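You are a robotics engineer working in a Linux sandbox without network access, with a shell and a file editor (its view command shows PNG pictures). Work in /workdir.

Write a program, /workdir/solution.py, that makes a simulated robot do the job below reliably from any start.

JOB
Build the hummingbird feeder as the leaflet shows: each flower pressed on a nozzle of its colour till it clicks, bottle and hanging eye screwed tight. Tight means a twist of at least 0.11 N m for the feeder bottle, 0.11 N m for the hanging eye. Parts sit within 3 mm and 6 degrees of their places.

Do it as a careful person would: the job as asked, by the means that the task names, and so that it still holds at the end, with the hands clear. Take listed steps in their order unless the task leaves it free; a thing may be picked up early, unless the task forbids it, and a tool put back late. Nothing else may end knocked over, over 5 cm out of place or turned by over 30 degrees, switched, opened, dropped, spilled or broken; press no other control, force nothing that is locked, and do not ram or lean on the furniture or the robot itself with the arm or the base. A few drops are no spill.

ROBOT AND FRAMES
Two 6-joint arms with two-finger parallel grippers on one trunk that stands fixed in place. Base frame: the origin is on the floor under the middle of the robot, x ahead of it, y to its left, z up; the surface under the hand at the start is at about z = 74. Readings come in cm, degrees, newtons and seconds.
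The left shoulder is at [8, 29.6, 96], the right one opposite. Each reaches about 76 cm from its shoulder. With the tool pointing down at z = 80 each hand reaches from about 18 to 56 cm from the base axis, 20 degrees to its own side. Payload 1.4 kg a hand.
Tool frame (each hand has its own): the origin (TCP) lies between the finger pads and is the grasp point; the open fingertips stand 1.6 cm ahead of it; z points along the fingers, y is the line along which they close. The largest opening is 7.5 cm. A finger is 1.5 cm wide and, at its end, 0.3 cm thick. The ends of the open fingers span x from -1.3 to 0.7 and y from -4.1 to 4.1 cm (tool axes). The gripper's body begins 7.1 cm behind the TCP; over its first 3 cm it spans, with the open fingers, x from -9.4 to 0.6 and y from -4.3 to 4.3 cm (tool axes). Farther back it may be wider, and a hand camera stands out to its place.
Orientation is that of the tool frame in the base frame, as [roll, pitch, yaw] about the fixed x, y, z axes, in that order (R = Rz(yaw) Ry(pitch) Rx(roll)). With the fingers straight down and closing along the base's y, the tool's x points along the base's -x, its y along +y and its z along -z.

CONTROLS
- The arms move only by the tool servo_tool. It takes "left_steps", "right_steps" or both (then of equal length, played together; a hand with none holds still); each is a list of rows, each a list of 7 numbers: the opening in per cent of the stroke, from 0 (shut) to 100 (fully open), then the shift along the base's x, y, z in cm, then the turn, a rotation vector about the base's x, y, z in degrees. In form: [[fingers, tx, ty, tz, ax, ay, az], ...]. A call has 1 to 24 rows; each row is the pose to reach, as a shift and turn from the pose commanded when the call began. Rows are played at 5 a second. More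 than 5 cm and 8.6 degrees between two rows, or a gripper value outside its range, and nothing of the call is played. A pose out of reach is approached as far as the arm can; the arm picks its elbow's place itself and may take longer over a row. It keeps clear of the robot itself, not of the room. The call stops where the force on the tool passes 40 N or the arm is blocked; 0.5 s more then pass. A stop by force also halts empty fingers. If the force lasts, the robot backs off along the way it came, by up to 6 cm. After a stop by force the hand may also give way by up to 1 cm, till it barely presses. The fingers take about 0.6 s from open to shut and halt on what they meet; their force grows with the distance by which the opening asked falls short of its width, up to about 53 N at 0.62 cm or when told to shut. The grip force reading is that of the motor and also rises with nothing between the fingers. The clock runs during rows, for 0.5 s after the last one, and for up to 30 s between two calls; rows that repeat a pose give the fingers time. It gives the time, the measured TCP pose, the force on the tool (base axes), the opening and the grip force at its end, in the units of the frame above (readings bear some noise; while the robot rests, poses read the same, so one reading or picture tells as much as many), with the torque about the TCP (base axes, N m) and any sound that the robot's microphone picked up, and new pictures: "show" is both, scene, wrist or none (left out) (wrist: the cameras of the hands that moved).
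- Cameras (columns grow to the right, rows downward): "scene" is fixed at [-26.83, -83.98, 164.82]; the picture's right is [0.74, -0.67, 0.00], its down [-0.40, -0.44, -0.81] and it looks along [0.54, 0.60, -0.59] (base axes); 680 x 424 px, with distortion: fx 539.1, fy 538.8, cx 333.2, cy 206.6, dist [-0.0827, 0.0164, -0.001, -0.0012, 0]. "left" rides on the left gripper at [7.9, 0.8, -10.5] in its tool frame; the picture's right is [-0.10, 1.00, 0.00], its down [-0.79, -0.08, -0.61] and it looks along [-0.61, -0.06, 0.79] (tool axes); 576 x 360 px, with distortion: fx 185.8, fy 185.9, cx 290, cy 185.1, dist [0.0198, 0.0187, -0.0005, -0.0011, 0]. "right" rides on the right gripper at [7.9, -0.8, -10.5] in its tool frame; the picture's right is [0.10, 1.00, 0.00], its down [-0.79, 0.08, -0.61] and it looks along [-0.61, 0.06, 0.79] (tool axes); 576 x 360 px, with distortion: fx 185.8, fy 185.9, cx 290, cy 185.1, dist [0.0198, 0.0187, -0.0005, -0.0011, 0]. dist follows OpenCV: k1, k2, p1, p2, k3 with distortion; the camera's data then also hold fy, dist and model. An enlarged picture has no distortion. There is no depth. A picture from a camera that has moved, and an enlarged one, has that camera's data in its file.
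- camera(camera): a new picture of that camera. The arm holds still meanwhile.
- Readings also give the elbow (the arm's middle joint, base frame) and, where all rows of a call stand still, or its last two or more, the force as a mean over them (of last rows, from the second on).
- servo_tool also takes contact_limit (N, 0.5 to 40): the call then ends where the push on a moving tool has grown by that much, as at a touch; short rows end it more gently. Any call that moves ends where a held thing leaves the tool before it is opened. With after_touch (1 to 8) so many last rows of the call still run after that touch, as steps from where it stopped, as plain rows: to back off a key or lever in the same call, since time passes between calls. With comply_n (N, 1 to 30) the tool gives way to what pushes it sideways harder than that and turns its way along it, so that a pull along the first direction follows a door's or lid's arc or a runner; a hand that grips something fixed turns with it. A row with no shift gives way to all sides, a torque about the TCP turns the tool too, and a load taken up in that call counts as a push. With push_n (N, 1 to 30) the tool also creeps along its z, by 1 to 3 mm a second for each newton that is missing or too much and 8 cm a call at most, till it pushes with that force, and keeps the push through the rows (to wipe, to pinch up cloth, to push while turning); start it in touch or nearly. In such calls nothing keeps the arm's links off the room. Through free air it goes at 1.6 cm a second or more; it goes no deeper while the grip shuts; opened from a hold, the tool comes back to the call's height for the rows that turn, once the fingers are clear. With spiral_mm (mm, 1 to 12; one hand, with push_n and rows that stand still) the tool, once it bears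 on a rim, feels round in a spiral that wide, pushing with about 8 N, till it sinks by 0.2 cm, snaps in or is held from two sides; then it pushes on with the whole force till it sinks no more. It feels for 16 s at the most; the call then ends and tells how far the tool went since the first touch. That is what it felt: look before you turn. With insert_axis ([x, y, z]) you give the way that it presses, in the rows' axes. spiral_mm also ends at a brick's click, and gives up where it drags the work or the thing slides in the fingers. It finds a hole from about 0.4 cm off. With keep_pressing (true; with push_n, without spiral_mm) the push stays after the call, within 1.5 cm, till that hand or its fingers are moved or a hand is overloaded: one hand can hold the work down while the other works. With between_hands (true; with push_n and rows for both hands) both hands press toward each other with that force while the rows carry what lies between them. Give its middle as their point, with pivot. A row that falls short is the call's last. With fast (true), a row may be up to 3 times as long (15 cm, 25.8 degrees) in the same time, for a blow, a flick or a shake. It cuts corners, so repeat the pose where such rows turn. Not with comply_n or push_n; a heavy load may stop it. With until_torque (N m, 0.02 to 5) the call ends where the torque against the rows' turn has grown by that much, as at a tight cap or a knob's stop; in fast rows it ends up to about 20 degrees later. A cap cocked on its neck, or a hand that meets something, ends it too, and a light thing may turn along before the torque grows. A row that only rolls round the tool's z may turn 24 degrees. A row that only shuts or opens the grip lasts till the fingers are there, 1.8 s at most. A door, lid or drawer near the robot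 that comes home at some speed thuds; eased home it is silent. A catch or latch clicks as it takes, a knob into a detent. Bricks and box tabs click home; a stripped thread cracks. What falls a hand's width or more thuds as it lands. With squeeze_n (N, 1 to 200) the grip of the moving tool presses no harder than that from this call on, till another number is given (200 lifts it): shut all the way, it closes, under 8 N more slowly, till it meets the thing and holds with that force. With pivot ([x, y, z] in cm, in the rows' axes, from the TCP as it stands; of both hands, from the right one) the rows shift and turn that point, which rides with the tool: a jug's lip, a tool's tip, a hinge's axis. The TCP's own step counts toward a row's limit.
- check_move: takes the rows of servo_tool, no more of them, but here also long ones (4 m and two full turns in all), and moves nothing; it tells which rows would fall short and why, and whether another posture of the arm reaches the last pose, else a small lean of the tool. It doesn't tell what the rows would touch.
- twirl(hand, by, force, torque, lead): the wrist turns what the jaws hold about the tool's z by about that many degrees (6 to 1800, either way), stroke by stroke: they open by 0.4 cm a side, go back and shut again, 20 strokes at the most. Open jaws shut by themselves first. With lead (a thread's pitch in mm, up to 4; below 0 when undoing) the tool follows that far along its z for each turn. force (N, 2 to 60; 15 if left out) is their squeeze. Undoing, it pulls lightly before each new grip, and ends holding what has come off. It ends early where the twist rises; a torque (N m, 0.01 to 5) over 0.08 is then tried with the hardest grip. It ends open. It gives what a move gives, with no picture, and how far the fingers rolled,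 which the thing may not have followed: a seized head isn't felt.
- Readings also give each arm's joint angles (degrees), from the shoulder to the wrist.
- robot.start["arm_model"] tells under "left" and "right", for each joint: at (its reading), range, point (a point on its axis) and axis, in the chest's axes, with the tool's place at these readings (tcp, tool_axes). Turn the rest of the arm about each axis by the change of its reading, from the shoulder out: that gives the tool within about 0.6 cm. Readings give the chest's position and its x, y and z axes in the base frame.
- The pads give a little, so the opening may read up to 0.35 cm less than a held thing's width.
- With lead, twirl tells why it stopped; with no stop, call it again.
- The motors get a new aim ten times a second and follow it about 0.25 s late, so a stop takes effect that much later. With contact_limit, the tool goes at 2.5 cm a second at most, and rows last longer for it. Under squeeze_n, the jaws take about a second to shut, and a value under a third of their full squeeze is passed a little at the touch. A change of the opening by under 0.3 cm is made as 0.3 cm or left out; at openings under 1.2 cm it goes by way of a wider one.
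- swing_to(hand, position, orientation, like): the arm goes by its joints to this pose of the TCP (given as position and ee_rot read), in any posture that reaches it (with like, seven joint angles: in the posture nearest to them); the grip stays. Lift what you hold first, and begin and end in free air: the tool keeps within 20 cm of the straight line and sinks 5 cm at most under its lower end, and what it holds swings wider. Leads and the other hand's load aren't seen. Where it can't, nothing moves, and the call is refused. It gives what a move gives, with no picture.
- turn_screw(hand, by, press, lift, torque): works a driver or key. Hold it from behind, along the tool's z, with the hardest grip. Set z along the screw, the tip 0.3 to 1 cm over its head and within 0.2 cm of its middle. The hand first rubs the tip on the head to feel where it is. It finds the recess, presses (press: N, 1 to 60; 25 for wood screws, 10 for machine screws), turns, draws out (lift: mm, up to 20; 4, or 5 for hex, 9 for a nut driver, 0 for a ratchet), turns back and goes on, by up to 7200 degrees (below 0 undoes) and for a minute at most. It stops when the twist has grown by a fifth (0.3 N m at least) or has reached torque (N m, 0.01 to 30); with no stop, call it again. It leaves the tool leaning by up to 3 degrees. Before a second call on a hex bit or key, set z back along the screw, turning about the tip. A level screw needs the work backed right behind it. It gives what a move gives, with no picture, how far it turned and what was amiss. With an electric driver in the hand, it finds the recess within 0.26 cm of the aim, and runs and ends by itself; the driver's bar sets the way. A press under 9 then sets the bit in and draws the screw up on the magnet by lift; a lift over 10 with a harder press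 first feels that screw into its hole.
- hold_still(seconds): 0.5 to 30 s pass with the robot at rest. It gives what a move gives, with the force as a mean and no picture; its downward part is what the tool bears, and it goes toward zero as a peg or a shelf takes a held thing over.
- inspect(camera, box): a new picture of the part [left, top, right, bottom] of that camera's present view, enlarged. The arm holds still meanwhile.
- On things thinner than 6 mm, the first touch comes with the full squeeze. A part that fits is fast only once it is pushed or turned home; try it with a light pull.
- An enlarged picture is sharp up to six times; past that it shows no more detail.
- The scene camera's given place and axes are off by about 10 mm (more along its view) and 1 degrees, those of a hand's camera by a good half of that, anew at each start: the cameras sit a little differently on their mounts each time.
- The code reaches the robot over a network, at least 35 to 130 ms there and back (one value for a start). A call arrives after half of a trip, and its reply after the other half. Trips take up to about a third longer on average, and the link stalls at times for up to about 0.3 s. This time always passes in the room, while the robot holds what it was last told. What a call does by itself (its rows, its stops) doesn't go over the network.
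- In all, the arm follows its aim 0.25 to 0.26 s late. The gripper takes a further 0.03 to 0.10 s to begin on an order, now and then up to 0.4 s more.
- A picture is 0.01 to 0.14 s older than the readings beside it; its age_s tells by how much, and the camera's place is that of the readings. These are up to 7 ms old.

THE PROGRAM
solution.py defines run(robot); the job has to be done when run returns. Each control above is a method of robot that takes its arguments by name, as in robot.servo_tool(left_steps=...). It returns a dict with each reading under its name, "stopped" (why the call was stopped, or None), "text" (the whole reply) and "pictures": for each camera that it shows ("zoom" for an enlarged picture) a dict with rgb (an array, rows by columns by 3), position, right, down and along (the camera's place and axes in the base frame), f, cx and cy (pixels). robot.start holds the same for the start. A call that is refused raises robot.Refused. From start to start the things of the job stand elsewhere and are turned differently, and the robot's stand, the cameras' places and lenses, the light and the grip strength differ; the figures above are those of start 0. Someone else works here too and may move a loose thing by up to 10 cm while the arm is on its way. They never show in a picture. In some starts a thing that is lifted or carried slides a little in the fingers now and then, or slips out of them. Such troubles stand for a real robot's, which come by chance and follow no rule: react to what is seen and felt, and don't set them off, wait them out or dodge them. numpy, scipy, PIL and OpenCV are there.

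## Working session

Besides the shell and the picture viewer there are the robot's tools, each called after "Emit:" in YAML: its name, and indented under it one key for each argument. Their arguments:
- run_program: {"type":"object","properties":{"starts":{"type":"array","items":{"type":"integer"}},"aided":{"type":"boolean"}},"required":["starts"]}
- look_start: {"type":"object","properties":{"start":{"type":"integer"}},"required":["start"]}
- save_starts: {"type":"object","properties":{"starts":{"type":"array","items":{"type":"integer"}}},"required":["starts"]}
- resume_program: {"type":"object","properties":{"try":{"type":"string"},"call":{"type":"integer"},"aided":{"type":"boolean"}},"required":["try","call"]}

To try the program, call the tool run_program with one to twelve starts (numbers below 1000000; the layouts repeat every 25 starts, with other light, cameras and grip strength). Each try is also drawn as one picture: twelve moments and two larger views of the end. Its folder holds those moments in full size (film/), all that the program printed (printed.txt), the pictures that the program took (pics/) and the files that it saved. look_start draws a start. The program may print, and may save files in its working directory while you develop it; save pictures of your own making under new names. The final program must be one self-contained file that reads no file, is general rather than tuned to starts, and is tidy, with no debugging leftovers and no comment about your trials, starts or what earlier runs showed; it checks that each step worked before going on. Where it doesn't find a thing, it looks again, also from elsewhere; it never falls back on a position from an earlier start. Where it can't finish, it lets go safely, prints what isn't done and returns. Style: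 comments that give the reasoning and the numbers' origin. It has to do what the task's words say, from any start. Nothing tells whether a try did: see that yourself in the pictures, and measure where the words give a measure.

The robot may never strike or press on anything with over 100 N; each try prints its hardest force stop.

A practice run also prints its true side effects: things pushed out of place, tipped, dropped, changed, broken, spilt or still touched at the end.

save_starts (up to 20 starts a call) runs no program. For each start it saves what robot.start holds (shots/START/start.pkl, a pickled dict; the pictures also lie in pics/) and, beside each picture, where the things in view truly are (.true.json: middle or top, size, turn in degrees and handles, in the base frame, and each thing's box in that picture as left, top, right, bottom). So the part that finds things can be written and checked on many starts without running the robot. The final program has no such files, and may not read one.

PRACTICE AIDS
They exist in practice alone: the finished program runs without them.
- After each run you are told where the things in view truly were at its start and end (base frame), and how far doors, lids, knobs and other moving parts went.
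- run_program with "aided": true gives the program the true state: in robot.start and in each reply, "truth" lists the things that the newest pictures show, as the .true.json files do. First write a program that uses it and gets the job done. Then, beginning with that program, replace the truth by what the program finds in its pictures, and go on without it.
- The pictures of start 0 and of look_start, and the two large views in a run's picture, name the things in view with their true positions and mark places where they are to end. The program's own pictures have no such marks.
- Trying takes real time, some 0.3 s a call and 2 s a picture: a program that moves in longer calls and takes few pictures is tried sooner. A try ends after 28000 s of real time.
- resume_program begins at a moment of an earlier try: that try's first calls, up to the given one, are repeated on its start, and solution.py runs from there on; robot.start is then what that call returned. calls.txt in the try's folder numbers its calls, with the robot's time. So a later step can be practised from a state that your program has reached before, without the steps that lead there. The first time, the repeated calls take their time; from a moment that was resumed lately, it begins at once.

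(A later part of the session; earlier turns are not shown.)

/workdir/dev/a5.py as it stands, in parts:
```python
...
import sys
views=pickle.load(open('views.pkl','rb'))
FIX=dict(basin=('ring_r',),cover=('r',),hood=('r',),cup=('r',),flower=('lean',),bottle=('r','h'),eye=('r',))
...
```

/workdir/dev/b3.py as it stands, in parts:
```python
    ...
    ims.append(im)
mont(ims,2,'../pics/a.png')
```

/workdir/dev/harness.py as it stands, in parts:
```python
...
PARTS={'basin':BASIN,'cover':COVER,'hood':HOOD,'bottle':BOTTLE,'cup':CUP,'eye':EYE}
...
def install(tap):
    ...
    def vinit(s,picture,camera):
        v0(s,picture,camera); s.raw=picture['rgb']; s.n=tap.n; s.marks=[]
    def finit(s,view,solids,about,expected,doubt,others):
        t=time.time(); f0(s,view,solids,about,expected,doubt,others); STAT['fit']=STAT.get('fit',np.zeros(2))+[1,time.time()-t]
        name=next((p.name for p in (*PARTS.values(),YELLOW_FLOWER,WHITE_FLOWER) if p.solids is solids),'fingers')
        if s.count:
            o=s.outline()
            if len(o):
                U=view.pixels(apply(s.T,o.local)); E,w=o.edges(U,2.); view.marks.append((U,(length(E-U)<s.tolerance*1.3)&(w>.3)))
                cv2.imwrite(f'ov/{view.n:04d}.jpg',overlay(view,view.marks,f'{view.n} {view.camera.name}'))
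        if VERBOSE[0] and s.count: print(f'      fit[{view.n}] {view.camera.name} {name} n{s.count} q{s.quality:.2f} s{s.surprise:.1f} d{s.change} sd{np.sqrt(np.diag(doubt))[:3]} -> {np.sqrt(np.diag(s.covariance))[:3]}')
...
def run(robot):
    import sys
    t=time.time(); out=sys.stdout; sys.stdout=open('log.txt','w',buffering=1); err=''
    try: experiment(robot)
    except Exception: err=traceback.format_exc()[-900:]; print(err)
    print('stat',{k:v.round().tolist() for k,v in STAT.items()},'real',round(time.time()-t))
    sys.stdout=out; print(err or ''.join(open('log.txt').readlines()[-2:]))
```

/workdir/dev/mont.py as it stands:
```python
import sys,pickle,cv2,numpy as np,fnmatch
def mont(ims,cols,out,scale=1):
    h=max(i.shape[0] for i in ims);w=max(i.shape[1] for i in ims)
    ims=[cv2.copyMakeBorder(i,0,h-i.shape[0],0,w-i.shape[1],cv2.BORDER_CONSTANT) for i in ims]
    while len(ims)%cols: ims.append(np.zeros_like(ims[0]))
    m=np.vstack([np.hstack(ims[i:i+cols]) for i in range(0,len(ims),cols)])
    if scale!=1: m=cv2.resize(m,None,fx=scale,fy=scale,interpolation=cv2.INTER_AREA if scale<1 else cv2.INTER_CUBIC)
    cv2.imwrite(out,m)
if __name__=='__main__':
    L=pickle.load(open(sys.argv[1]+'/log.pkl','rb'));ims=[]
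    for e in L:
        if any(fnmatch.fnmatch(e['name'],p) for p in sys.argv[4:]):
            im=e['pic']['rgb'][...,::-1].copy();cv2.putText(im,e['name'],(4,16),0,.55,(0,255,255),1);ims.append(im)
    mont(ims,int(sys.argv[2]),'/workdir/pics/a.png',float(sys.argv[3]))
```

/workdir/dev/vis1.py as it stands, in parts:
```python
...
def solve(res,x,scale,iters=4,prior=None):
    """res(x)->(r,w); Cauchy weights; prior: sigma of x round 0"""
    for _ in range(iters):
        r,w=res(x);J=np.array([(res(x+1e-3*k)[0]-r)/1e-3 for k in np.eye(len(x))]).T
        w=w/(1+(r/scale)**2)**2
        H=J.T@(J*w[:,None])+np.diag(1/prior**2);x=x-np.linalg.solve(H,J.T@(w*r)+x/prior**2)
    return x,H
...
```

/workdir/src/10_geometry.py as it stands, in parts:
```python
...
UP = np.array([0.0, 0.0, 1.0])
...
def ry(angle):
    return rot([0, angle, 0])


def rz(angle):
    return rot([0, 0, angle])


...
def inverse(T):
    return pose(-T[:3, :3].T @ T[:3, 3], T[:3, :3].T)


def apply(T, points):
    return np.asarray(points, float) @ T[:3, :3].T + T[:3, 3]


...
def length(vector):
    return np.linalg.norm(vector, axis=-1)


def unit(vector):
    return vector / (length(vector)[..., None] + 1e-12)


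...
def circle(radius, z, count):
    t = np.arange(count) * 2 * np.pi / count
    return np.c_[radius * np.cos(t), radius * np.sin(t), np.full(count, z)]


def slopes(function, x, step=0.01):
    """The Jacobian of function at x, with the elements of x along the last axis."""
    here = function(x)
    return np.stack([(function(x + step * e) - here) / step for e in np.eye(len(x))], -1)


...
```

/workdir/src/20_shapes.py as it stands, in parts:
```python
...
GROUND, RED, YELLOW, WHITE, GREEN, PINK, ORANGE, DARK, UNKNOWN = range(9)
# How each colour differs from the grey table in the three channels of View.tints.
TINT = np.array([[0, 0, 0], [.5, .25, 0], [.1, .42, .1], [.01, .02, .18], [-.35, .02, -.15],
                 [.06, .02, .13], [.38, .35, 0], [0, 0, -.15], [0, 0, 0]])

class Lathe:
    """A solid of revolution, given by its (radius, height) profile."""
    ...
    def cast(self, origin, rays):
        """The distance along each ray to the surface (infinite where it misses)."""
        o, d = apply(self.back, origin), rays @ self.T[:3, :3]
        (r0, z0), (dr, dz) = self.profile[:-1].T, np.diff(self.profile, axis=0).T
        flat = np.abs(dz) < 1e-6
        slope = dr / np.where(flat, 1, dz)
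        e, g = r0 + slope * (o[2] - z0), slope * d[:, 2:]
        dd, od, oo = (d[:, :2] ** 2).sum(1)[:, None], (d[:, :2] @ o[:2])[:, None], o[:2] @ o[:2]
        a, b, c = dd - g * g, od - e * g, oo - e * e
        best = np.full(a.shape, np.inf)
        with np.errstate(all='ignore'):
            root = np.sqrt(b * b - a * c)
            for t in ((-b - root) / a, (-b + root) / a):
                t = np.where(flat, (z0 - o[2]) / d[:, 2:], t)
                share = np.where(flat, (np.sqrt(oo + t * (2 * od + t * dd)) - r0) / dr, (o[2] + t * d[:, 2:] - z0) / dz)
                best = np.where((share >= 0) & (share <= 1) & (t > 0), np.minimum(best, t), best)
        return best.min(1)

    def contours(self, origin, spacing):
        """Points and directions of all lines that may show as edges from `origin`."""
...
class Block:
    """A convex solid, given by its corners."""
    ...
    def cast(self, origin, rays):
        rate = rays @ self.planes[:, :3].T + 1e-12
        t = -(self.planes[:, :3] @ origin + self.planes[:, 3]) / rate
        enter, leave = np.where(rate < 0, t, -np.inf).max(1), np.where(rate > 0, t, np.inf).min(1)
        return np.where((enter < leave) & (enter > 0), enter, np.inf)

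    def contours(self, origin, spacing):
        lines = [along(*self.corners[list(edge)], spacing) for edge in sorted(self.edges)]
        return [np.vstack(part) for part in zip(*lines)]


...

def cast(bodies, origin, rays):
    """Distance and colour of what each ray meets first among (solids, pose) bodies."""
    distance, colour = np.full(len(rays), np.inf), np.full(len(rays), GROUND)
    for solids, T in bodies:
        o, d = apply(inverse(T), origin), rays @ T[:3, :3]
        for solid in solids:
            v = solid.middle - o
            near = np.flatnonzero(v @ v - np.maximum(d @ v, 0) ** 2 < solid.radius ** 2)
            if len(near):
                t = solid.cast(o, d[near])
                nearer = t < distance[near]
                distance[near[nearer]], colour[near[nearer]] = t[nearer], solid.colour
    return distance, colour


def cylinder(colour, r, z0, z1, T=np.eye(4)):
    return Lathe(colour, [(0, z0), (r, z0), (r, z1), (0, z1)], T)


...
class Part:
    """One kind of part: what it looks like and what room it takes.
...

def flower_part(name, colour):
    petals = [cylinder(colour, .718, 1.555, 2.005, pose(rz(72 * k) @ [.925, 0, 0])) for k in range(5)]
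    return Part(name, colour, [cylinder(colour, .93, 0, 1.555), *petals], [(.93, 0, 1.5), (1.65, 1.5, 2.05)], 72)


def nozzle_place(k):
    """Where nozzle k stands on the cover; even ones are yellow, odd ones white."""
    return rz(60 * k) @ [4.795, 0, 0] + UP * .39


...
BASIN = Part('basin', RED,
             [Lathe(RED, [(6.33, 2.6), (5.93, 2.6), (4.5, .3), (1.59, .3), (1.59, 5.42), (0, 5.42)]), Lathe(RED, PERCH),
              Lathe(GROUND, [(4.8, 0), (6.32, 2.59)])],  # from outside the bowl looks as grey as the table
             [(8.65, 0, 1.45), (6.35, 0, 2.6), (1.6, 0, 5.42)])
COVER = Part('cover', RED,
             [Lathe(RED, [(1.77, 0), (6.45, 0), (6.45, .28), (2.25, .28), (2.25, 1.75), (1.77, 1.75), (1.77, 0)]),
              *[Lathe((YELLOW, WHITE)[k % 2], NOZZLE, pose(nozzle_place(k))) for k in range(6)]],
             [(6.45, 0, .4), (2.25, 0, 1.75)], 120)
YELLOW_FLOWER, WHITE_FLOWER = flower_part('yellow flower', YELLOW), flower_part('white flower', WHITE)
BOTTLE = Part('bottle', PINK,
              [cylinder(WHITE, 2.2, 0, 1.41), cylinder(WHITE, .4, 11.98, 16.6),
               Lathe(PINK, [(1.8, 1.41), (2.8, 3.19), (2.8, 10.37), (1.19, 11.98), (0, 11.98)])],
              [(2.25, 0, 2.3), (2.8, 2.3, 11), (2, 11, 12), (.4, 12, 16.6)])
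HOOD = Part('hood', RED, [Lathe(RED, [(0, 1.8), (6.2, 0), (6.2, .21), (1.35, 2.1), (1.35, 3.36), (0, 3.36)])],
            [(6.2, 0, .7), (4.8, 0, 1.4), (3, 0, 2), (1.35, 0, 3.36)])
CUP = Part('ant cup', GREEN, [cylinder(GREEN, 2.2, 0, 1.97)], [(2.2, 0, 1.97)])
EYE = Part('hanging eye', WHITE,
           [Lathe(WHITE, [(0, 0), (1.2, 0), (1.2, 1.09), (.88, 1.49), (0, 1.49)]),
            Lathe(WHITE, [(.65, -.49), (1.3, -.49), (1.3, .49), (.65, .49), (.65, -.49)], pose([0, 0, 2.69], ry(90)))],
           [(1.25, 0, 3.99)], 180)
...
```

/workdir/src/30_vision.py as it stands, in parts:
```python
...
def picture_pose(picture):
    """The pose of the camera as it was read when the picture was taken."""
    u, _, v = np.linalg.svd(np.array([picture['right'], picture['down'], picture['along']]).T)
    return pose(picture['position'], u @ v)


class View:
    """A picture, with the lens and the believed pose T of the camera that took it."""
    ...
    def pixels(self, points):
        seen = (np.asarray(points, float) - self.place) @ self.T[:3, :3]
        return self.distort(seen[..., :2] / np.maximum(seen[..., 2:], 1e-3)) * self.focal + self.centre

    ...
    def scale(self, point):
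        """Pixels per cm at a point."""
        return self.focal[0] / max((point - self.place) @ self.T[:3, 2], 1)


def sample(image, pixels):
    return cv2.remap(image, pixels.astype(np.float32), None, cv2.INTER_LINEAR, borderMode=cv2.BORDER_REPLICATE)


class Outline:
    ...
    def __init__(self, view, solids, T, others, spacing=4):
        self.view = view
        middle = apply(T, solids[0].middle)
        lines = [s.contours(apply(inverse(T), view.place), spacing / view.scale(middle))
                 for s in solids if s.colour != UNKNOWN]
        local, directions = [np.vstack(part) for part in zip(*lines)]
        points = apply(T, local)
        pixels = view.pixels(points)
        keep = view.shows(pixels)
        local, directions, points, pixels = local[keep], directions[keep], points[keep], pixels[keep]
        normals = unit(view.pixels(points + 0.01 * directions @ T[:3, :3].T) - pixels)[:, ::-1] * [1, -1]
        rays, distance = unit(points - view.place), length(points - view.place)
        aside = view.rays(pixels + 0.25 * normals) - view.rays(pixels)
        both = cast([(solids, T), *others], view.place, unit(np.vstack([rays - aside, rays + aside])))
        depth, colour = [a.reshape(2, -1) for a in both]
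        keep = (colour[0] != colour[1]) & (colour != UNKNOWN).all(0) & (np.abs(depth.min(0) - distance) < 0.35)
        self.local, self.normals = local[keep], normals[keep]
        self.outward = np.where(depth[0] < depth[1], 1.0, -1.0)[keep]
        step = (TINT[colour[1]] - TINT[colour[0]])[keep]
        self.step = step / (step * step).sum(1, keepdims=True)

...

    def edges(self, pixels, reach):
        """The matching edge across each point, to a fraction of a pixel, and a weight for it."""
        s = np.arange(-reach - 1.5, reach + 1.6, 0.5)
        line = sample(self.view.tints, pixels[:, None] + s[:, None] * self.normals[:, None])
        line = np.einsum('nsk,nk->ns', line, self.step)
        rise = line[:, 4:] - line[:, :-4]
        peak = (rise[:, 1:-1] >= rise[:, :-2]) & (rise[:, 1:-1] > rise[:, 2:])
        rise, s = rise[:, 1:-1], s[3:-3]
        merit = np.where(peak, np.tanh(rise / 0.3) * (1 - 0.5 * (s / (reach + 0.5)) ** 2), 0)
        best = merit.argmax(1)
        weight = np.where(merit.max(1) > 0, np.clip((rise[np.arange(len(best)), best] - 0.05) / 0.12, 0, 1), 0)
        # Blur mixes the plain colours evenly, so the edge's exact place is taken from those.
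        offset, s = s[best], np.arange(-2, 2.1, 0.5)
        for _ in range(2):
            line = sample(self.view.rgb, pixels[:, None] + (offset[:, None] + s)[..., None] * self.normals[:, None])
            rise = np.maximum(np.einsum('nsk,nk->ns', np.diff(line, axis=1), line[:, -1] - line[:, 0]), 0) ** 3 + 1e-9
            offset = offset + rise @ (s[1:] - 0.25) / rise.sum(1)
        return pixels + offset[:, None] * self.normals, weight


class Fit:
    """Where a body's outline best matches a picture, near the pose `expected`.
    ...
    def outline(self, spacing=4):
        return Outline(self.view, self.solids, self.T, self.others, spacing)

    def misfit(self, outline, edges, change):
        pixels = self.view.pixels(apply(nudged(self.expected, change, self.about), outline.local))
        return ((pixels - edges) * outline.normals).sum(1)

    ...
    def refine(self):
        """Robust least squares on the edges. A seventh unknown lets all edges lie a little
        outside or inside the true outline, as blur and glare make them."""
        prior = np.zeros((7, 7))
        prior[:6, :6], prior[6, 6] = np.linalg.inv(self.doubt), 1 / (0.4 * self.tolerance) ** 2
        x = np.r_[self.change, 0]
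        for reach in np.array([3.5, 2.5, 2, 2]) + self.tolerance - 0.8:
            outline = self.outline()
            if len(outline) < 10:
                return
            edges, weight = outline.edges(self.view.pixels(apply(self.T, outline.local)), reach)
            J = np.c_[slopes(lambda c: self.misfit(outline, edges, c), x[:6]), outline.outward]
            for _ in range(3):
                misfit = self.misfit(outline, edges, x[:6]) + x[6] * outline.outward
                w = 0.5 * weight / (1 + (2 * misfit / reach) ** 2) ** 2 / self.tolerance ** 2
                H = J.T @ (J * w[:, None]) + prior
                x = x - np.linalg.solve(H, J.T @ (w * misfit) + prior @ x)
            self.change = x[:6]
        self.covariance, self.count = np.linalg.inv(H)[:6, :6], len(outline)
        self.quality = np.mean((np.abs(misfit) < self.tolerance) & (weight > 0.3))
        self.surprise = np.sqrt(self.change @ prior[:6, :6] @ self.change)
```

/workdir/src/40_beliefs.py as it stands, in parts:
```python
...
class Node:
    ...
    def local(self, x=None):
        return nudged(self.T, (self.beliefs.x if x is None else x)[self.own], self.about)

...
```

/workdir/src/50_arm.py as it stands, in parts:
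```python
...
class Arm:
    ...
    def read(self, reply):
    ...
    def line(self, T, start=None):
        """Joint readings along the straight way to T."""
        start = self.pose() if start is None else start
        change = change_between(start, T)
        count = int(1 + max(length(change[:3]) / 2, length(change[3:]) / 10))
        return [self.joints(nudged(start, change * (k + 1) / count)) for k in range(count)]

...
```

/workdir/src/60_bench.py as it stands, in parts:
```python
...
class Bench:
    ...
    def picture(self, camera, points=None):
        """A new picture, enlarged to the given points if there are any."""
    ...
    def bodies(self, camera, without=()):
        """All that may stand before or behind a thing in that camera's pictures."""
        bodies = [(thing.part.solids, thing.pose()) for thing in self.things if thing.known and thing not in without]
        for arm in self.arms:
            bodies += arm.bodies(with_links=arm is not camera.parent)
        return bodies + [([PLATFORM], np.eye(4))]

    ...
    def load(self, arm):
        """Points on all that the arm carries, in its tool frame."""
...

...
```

View /workdir/pics/a.png

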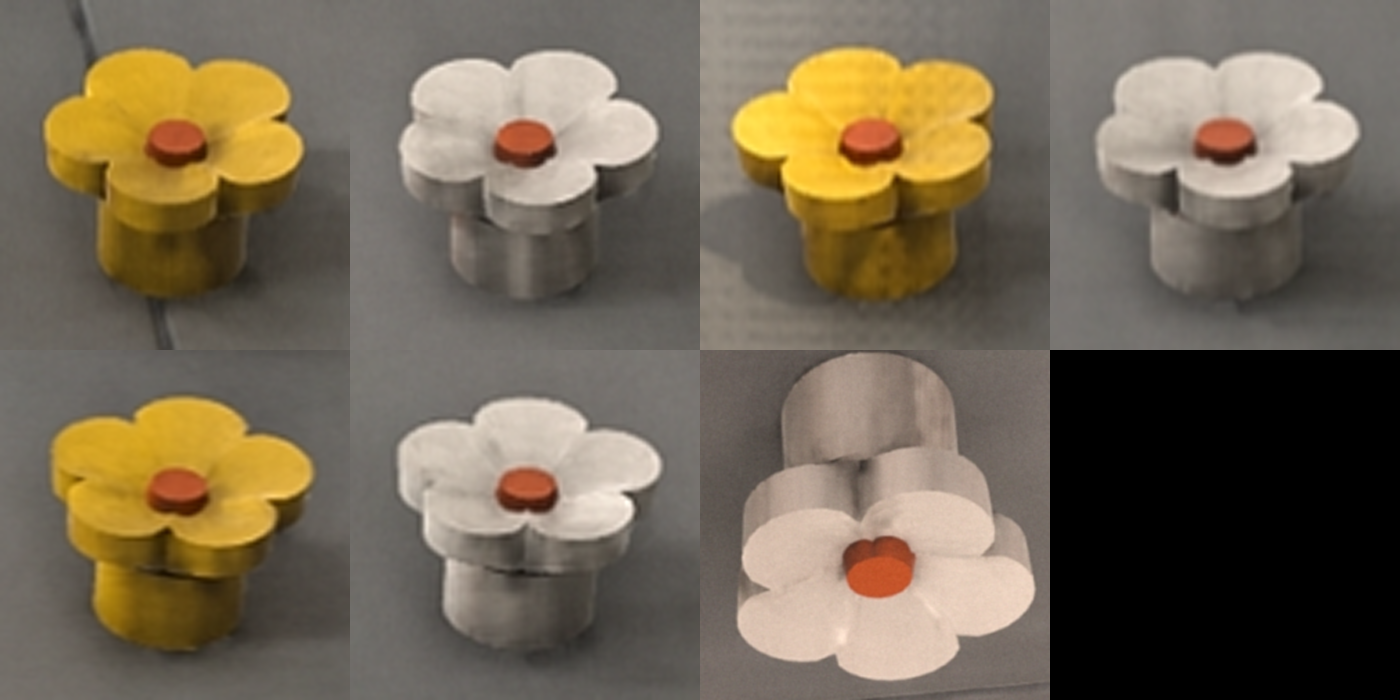

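```bash
cd /workdir/src
python3 - <<'E'
p='20_shapes.py';s=open(p).read()
s=s.replace('''        """The distance along each ray to the surface (infinite where it misses)."""''','''        """The distance along each ray to the surface (infinite where it misses), and the normal there."""''')
s=s.replace('''        return best.min(1)
''','''        t, face = best.min(1), best.argmin(1)
        out = unit((o + np.minimum(t, 1e3)[:, None] * d) * [1, 1, 0])
        normals = unit(out * dz[face, None] - UP * dr[face, None])
        return t, (normals * -np.sign((normals * d).sum(1, keepdims=True))) @ self.T[:3, :3].T
''')
s=s.replace('''        return np.where((enter < leave) & (enter > 0), enter, np.inf)
''','''        return np.where((enter < leave) & (enter > 0), enter, np.inf), np.zeros_like(rays)
''')
old=s[s.index("def cast(bodies"):s.index("def cylinder(")]
new='''def cast(bodies, origin, rays):
    """Distance, colour and tint of what each ray meets first among (solids, pose) bodies."""
    distance, colour, facing = np.full(len(rays), np.inf), np.full(len(rays), GROUND), np.ones(len(rays))
    for solids, T in bodies:
        o, d = apply(inverse(T), origin), rays @ T[:3, :3]
        for solid in solids:
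            v = solid.middle - o
            near = np.flatnonzero(v @ v - np.maximum(d @ v, 0) ** 2 < solid.radius ** 2)
            if len(near):
                t, normals = solid.cast(o, d[near])
                nearer = t < distance[near]
                hit = near[nearer]
                distance[hit], colour[hit], facing[hit] = t[nearer], solid.colour, normals[nearer] @ T[2, :3]
    # Most light comes from above: an upright face gets about 60 % of what a level one gets.
    return distance, colour, TINT[colour] + np.outer(np.clip(facing, 0, 1) - 1, [0, 0, 0.14])


'''
s=s.replace(old,new)
s=s.replace("[0, 0, -.15], [0, 0, 0]])","[0, 0, -.04], [0, 0, 0]])").replace("[.01, .02, .18]","[.01, .02, .19]")
old=s[s.index("def flower_part"):s.index("def nozzle_place")]
new='''def flower_part(name, colour):
    petals = [cylinder(colour, .72, -.21, .21, pose(rz(72 * k) @ [.93, 0, 1.65], rz(72 * k) @ ry(-15))) for k in range(5)]
    solids = [cylinder(colour, .93, 0, 1.4), cylinder(ORANGE, .37, 1.4, 1.85), *petals]
    return Part(name, colour, solids, [(.93, 0, 1.4), (1.65, 1.4, 2.05)], 72)


'''
s=s.replace(old,new);open(p,'w').write(s)
p='30_vision.py';s=open(p).read()
old=s[s.index("        depth, colour = [a.reshape"):s.index("    def edges(")]
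new='''        depth, colour, tint = [a.reshape(2, len(rays), *a.shape[1:]) for a in both]
        step = tint[1] - tint[0]
        keep = (length(step) > 0.085) & (colour != UNKNOWN).all(0) & (np.abs(depth.min(0) - distance) < 0.35)
        self.local, self.normals, step = local[keep], normals[keep], step[keep]
        depth = np.minimum(depth[:, keep], 1e3)
        self.outward = np.where(np.abs(depth[1] - depth[0]) > 0.1, np.sign(depth[1] - depth[0]), 0)
        self.step = step / (step * step).sum(1, keepdims=True)
        # Sun and shadow can turn a step in brightness round, but not a step in colour.
        self.fickle = length(step[:, :2]) < 0.1
        self.trust = np.where(colour[0] == colour[1], 0.4, 1.0)[keep]

    def __len__(self):
        return len(self.local)

    def rises(self, steps, rows=slice(None)):
        """Steps of tint across the points, as shares of the steps expected there."""
        rise = np.einsum('nsk,nk->ns', steps, self.step[rows])
        return np.where(self.fickle[rows, None], np.maximum(rise, -0.5 * rise), rise)

    def scores(self, pixels, width, rows):
        """How well the steps fit for each of many placings (points x placings x 2)."""
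        across = width * self.normals[rows, None]
        steps = sample(self.view.tints, pixels + across) - sample(self.view.tints, pixels - across)
        return np.average(np.tanh(self.rises(steps, rows) / 0.5), 0, self.trust[rows])

'''
s=s.replace(old,new)
s=s.replace('''        line = np.einsum('nsk,nk->ns', line, self.step)
        rise = line[:, 4:] - line[:, :-4]
''','''        rise = self.rises(line[:, 4:] - line[:, :-4])
''')
s=s.replace("w = 0.5 * weight / (1","w = 0.5 * weight * outline.trust / (1")
s=s.replace("self.quality = np.mean((np.abs(misfit) < self.tolerance) & (weight > 0.3))","self.quality = np.average((np.abs(misfit) < self.tolerance) & (weight > 0.3), weights=outline.trust)")
open(p,'w').write(s)
p='/workdir/dev/harness.py';s=open(p).read()
s=s.replace("s.raw=picture['rgb'];","s.raw=picture['rgb']; s.picture=picture;")
s=s.replace("        if s.count:\n            o=s.outline()","        SHOTS.append(dict(n=view.n,cam=view.camera.name,C=view.T.copy(),pic=view.picture,name=name,expected=expected,doubt=doubt,T=s.T,quality=s.quality,count=s.count,about=about,others=[(next((p.name for p in (*PARTS.values(),YELLOW_FLOWER,WHITE_FLOWER) if p.solids is b),None) or [(type(k).__name__,k.colour,getattr(k,'corners',None),getattr(k,'profile',None),getattr(k,'T',None)) for k in b],T) for b,T in others]))\n        if s.count:\n            o=s.outline()")
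s=s.replace("    sys.stdout=out;","    pickle.dump([k for k in SHOTS if k['count']],open('shots.pkl','wb'))\n    sys.stdout=out;")
open(p,'w').write(s)
E
cat > /workdir/dev/core.py <<'E'
import glob,pickle,sys,time
exec(''.join(open(f).read() for f in sorted(glob.glob('/workdir/src/*.py'))))
np.set_printoptions(precision=2,suppress=True,linewidth=200)
from mont import mont
ALL={p.name:p for p in (BASIN,COVER,HOOD,BOTTLE,CUP,EYE,YELLOW_FLOWER,WHITE_FLOWER)}
class Fixed:
    def __init__(s,T,name='x'): s.T,s.name=T,name
    def pose(s,x=None): return s.T
def view_of(pic,T=None):
    v=View(pic,Fixed(picture_pose(pic) if T is None else T)); v.raw=pic['rgb']; return v
def others_of(sh):
    return [(ALL[b].solids if isinstance(b,str) else [Block(c,co) if k=='Block' else Lathe(c,pr,T2) for k,c,co,pr,T2 in b],T) for b,T in sh['others']]
def crop(view,fit,size=330,label='',span=None):
    c=apply(fit.T,fit.about); o=fit.outline(); U=view.pixels(apply(fit.T,o.local)); u=view.pixels(c)
    if len(o): u=(U.min(0)+U.max(0))/2; span=span or np.ptp(U,axis=0).max()*1.15+8
    k=size/(span or 60); M=np.array([[k,0,size/2-k*u[0]],[0,k,size/2-k*u[1]]]); im=cv2.warpAffine(view.raw[...,::-1],M,(size,size),flags=cv2.INTER_CUBIC)
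    if len(o):
        E,w=o.edges(U,2.)
        for p,ok in zip(U@M[:,:2].T+M[:,2],(length(E-U)<fit.tolerance*1.3)&(w>.3)): cv2.circle(im,(int(p[0]*16),int(p[1]*16)),16,(0,255,0) if ok else (255,0,255),-1,cv2.LINE_AA,4)
    cv2.putText(im,label,(4,14),0,.45,(0,255,255),1); return im
E
cat > /workdir/dev/dims.py <<'E'
from core import *
from scipy.spatial import cKDTree
def fit_dims(make,p0,data,about,spin,rounds=7,sig=None):
    """data: (view,T,others,doubt)"""
    keys=list(p0);p=np.array(list(p0.values()),float);pi=p.copy();K=len(p);D=lambda p:type('D',(),dict(zip(keys,p)))
    sig=np.array([(sig or {}).get(k,.3) for k in keys]);Ts=[d[1] for d in data]
    for it in range(rounds):
        S=make(D(p));Sp=[make(D(p+1e-4*e)) for e in np.eye(K)];H=np.diag(1/sig**2);g=(p-pi)/sig**2;fits=[]
        for i,(v,T0,others,doubt) in enumerate(data):
            f=Fit(v,S,about,T0,doubt,others);fits.append(f)
            if f.quality<.35: continue
            o=f.outline();U=v.pixels(apply(f.T,o.local));E,w=o.edges(U,2+f.tolerance);r=((U-E)*o.normals).sum(1)
            org=apply(inverse(f.T),v.place);sp=4/v.scale(apply(f.T,S[0].middle));Jp=[]
            for S2 in Sp:
                P=np.vstack([s.contours(org,sp)[0] for s in S2 if s.colour!=UNKNOWN]);d,j=cKDTree(P).query(o.local)
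                Jp.append(np.where(d<1e-3,((v.pixels(apply(f.T,P[j]))-U)*o.normals).sum(1)/1e-4,0))
            Jp=np.array(Jp).T;Jx=np.c_[slopes(lambda c:f.misfit(o,E,c),f.change),o.outward]
            w=w*o.trust*.5/(1+(r/f.tolerance/1.5)**2)**2/f.tolerance**2
            pr=np.zeros((7,7));pr[:6,:6]=np.linalg.inv(doubt);pr[6,6]=1/.25**2
            A=Jx.T@(Jx*w[:,None])+pr;B=Jp.T@(Jx*w[:,None]);gx=Jx.T@(w*r)+pr@np.r_[f.change,0]
            H+=Jp.T@(Jp*w[:,None])-B@np.linalg.solve(A,B.T);g+=Jp.T@(w*r)-B@np.linalg.solve(A,gx)
        p=p-np.linalg.solve(H,g)
    print({k:round(float(x),3) for k,x in zip(keys,p)},'\n sd',np.sqrt(np.diag(np.linalg.inv(H))).round(3).tolist(),'\n q',np.array([f.quality for f in fits]));return fits
def old_views(name,colour=None):
    out=[]
    for n,c,pic,T in pickle.load(open('views.pkl','rb')):
        if n==name and (colour is None or c==colour):
            v=view_of({k:x for k,x in pic.items() if k not in('feat','soft')});ray=unit(T[:3,3]-v.place)
            d=np.diag([.3]*3+[1,1,6 if n in('flower','cover','eye') else .1])**2;d[:3,:3]+=np.outer(ray,ray)*.5;out.append((v,T,[],d))
    return out
if __name__=='__main__':
    ims=[]
    for col in (YELLOW,WHITE):
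        def make(d): return [cylinder(col,d.body,0,1.4),cylinder(ORANGE,d.knob,1.4,d.h)]+[cylinder(col,d.petal,-d.t,d.t,pose(rz(72*k)@[d.at,0,d.z0],rz(72*k)@ry(-57.3*d.lean))) for k in range(5)]
        data=old_views('flower',col);fits=fit_dims(make,dict(body=.93,knob=.37,h=1.85,petal=.72,t=.21,at=.93,z0=1.65,lean=.25),data,UP,True)
        ims+=[crop(d[0],f) for d,f in zip(data,fits)]
    mont(ims,4,'../pics/a.png')
E
cd ../dev; python3 dims.py
```

```text
{'body': 0.909, 'knob': 0.367, 'h': 1.854, 'petal': 0.748, 't': 0.232, 'at': 0.883, 'z0': 1.813, 'lean': -0.046} 
 sd [0.013, 0.241, 0.193, 0.015, 0.01, 0.018, 0.021, 0.025] 
 q [0.82 0.86 0.89]
{'body': 0.93, 'knob': 0.37, 'h': 1.85, 'petal': 0.744, 't': 0.254, 'at': 0.917, 'z0': 1.694, 'lean': 0.023} 
 sd [0.3, 0.3, 0.3, 0.01, 0.228, 0.014, 0.228, 0.017] 
 q [0.89 0.9  0.82 0.85]
```

View /workdir/pics/a.png

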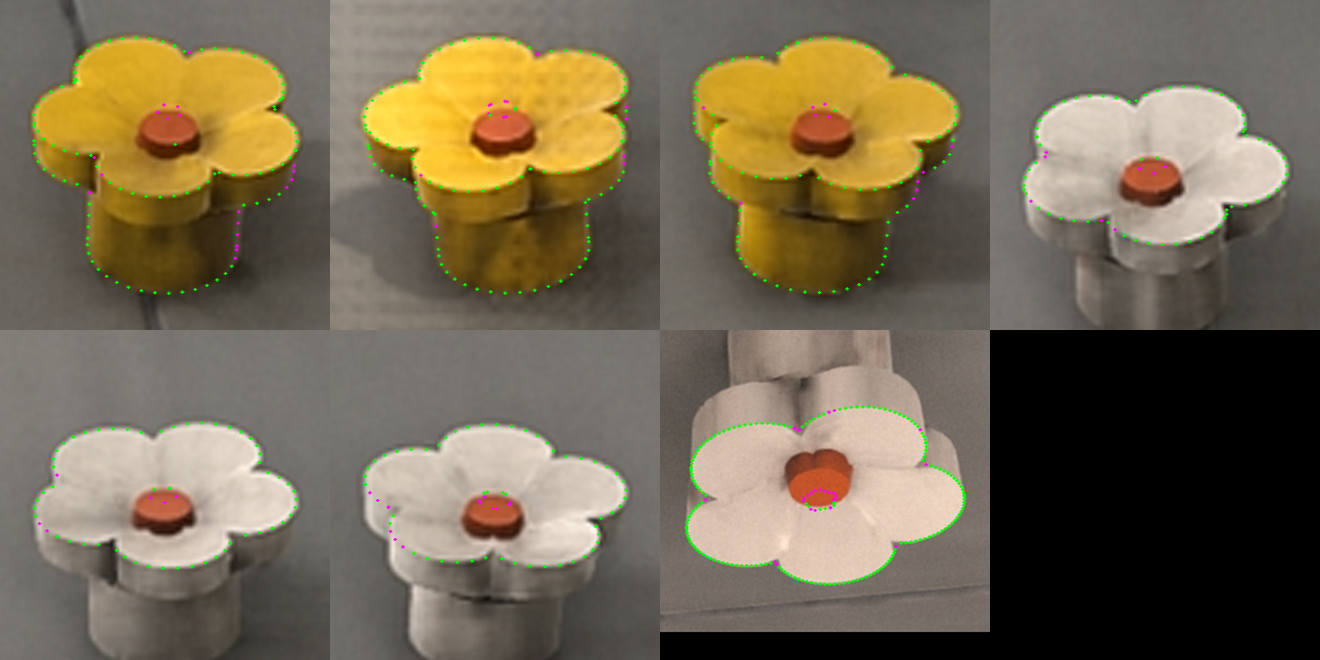

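```bash
cd /workdir/src
python3 - <<'E'
p='20_shapes.py';s=open(p).read()
s=s.replace('''        enter, leave = np.where(rate < 0, t, -np.inf).max(1), np.where(rate > 0, t, np.inf).min(1)
        return np.where((enter < leave) & (enter > 0), enter, np.inf), np.zeros_like(rays)
''','''        entries = np.where(rate < 0, t, -np.inf)
        enter, leave = entries.max(1), np.where(rate > 0, t, np.inf).min(1)
        return np.where((enter < leave) & (enter > 0), enter, np.inf), self.planes[entries.argmax(1), :3]
''')
s=s.replace('''    return distance, colour, TINT[colour] + np.outer(np.clip(facing, 0, 1) - 1, [0, 0, 0.14])''','''    shade = np.where(np.isin(colour, (GROUND, DARK)), 0, np.clip(facing, 0, 1) - 1)
    return distance, colour, TINT[colour] + np.outer(shade, [0, 0, 0.14])''').replace("[0, 0, -.04], [0, 0, 0]])","[0, 0, -.15], [0, 0, 0]])")
open(p,'w').write(s)
E
cd ../dev; cat > d2.py <<'E'
from dims import *
ims=[]
def flower(col,d):
    arc=[(d.at+d.petal*np.cos(t),d.petal*np.sin(t),z) for t in np.radians(np.linspace(-81,81,9)) for z in (d.z0,d.z1)]+[(0,0,d.zc)]
    return [cylinder(col,d.body,0,d.zc),cylinder(ORANGE,d.knob,d.zc,d.h)]+[Block(col,np.array(arc)@rz(72*k).T) for k in range(5)]
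for col in (YELLOW,WHITE):
    data=old_views('flower',col);fits=fit_dims(lambda d:flower(col,d),dict(body=.91,knob=.37,h=1.85,petal=.745,at=.9,z0=1.58,z1=2.04,zc=1.5),data,UP,True,sig=dict(z1=.02))
    ims+=[crop(d[0],f,240) for d,f in zip(data,fits)]
def basin(d):
    P=[(d.rr+d.a*np.cos(t),d.rz+d.a*np.sin(t)) for t in np.linspace(0,2*np.pi,9)]
    return [Lathe(RED,[(d.r,d.h),(d.ri,d.h),(d.rf,d.zf),(d.post,d.zf),(d.post,5.42),(0,5.42)]),Lathe(RED,P),Lathe(GROUND,[(4.8,0),(d.r-.01,d.h-.01)])]
def cover(d):
    N=[(d.disc,0),(d.pin,0),(d.pin,d.pz),(d.pr,d.pt),(0,d.pt)]
    return [Lathe(RED,[(d.bore,0),(d.r,0),(d.r,d.t),(d.collar,d.t),(d.collar,d.h),(d.bore,d.h),(d.bore,0)]),*[Lathe((YELLOW,WHITE)[k%2],N,pose(rz(60*k)@[d.noz,0,d.dz])) for k in range(6)]]
def hood(d): return [Lathe(RED,[(0,1.8),(d.r,0),(d.r,d.t),(d.hub,d.hz),(d.hub,d.h),(0,d.h)])]
def cup(d): return [Lathe(GREEN,[(0,0),(d.r,0),(d.r,d.h),(d.ri,d.h),(d.ri,.3),(d.boss,.3),(d.boss,d.bh),(0,d.bh)])]
def bottle(d): return [cylinder(WHITE,d.cap,0,d.cz),cylinder(WHITE,d.stem,d.tz,16.6),Lathe(PINK,[(d.neck,d.cz),(d.r,d.z0),(d.r,d.z1),(d.tr,d.tz),(0,d.tz)])]
def eye(d): return [Lathe(WHITE,[(0,0),(d.nut,0),(d.nut,d.nz),(d.neck,d.kz),(0,d.kz)]),Lathe(WHITE,[(d.hole,-d.t),(d.r,-d.t),(d.r,d.t),(d.hole,d.t),(d.hole,-d.t)],pose([0,0,d.z],ry(90)))]
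if __name__=='__main__':
  for name,make,p0,sig in (('basin',basin,dict(rr=8.42,a=.205,rz=1.22,r=6.33,h=2.6,ri=5.93,rf=4.5,zf=.3,post=1.59),dict(rr=.02)),
    ('cover',cover,dict(disc=1.13,pin=.4,pz=.65,pr=.25,pt=.87,bore=1.77,r=6.45,t=.28,collar=2.25,h=1.75,noz=4.795,dz=.39),dict(r=.01)),
    ('hood',hood,dict(r=6.2,t=.21,hub=1.35,hz=2.1,h=3.36),dict(r=.01)),('cup',cup,dict(r=2.2,h=1.97,ri=1.95,boss=.75,bh=1.97),dict(r=.01)),
    ('bottle',bottle,dict(cap=2.2,cz=1.41,stem=.4,tz=11.98,neck=1.8,r=2.8,z0=3.19,z1=10.37,tr=1.19),{}),
    ('eye',eye,dict(nut=1.2,nz=1.09,neck=.88,kz=1.49,hole=.65,t=.49,r=1.3,z=2.69),{})):
    data=old_views(name);print(name);fits=fit_dims(make,p0,data,ALL[next(k for k in ALL if name in k)].middle,True,5,sig)
    best=sorted(range(len(data)),key=lambda i:-data[i][0].scale(data[i][1][:3,3]))
    ims+=[crop(data[i][0],fits[i],240) for i in (best[0],best[1],best[-1])]
  mont(ims[1:],6,'../pics/a.png')
E
python3 d2.py
```

```text
{'body': 0.901, 'knob': 0.354, 'h': 1.848, 'petal': 0.746, 'at': 0.904, 'z0': 1.581, 'z1': 2.034, 'zc': 1.433} 
 sd [0.012, 0.013, 0.021, 0.02, 0.025, 0.023, 0.014, 0.044] 
 q [0.8  0.85 0.92]
{'body': 0.874, 'knob': 0.355, 'h': 1.853, 'petal': 0.73, 'at': 0.939, 'z0': 1.504, 'z1': 2.04, 'zc': 1.489} 
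 sd [0.263, 0.008, 0.022, 0.01, 0.011, 0.28, 0.02, 0.038] 
 q [0.65 0.68 0.72 0.7 ]
basin
{'rr': 8.423, 'a': 0.197, 'rz': 1.265, 'r': 6.328, 'h': 2.647, 'ri': 5.93, 'rf': 4.5, 'zf': 0.394, 'post': 1.604} 
 sd [0.017, 0.005, 0.016, 0.014, 0.014, 0.3, 0.3, 0.022, 0.01] 
 q [0.79 0.87 0.75 0.7 ]
cover
{'disc': 1.13, 'pin': 0.392, 'pz': 0.673, 'pr': 0.249, 'pt': 0.863, 'bore': 1.776, 'r': 6.451, 't': 0.278, 'collar': 2.233, 'h': 1.719, 'noz': 4.795, 'dz': 0.402} 
 sd [0.004, 0.006, 0.018, 0.02, 0.022, 0.007, 0.009, 0.012, 0.007, 0.013, 0.008, 0.009] 
 q [0.87 0.86 0.89 0.83]
hood
{'r': 6.201, 't': 0.172, 'hub': 1.371, 'hz': 2.095, 'h': 3.279} 
 sd [0.009, 0.011, 0.007, 0.016, 0.013] 
 q [0.89 0.91 0.91 0.96 0.85]
cup
{'r': 2.203, 'h': 1.884, 'ri': 1.981, 'boss': 0.739, 'bh': 1.901} 
 sd [0.007, 0.012, 0.009, 0.006, 0.015] 
 q [0.43 0.4  0.47 0.74 0.7 ]
bottle
{'cap': 2.234, 'cz': 1.423, 'stem': 0.438, 'tz': 12.041, 'neck': 1.832, 'r': 2.837, 'z0': 3.239, 'z1': 10.448, 'tr': 1.234} 
 sd [0.021, 0.011, 0.027, 0.023, 0.033, 0.022, 0.035, 0.021, 0.041] 
 q [0.92 0.75 0.88 0.9  0.86]
eye
{'nut': 1.191, 'nz': 1.035, 'neck': 0.913, 'kz': 1.479, 'hole': 0.704, 't': 0.375, 'r': 1.377, 'z': 2.667} 
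 sd [0.011, 0.028, 0.022, 0.023, 0.007, 0.02, 0.009, 0.016] 
 q [0.88 0.8  0.75 0.65 0.84]
```

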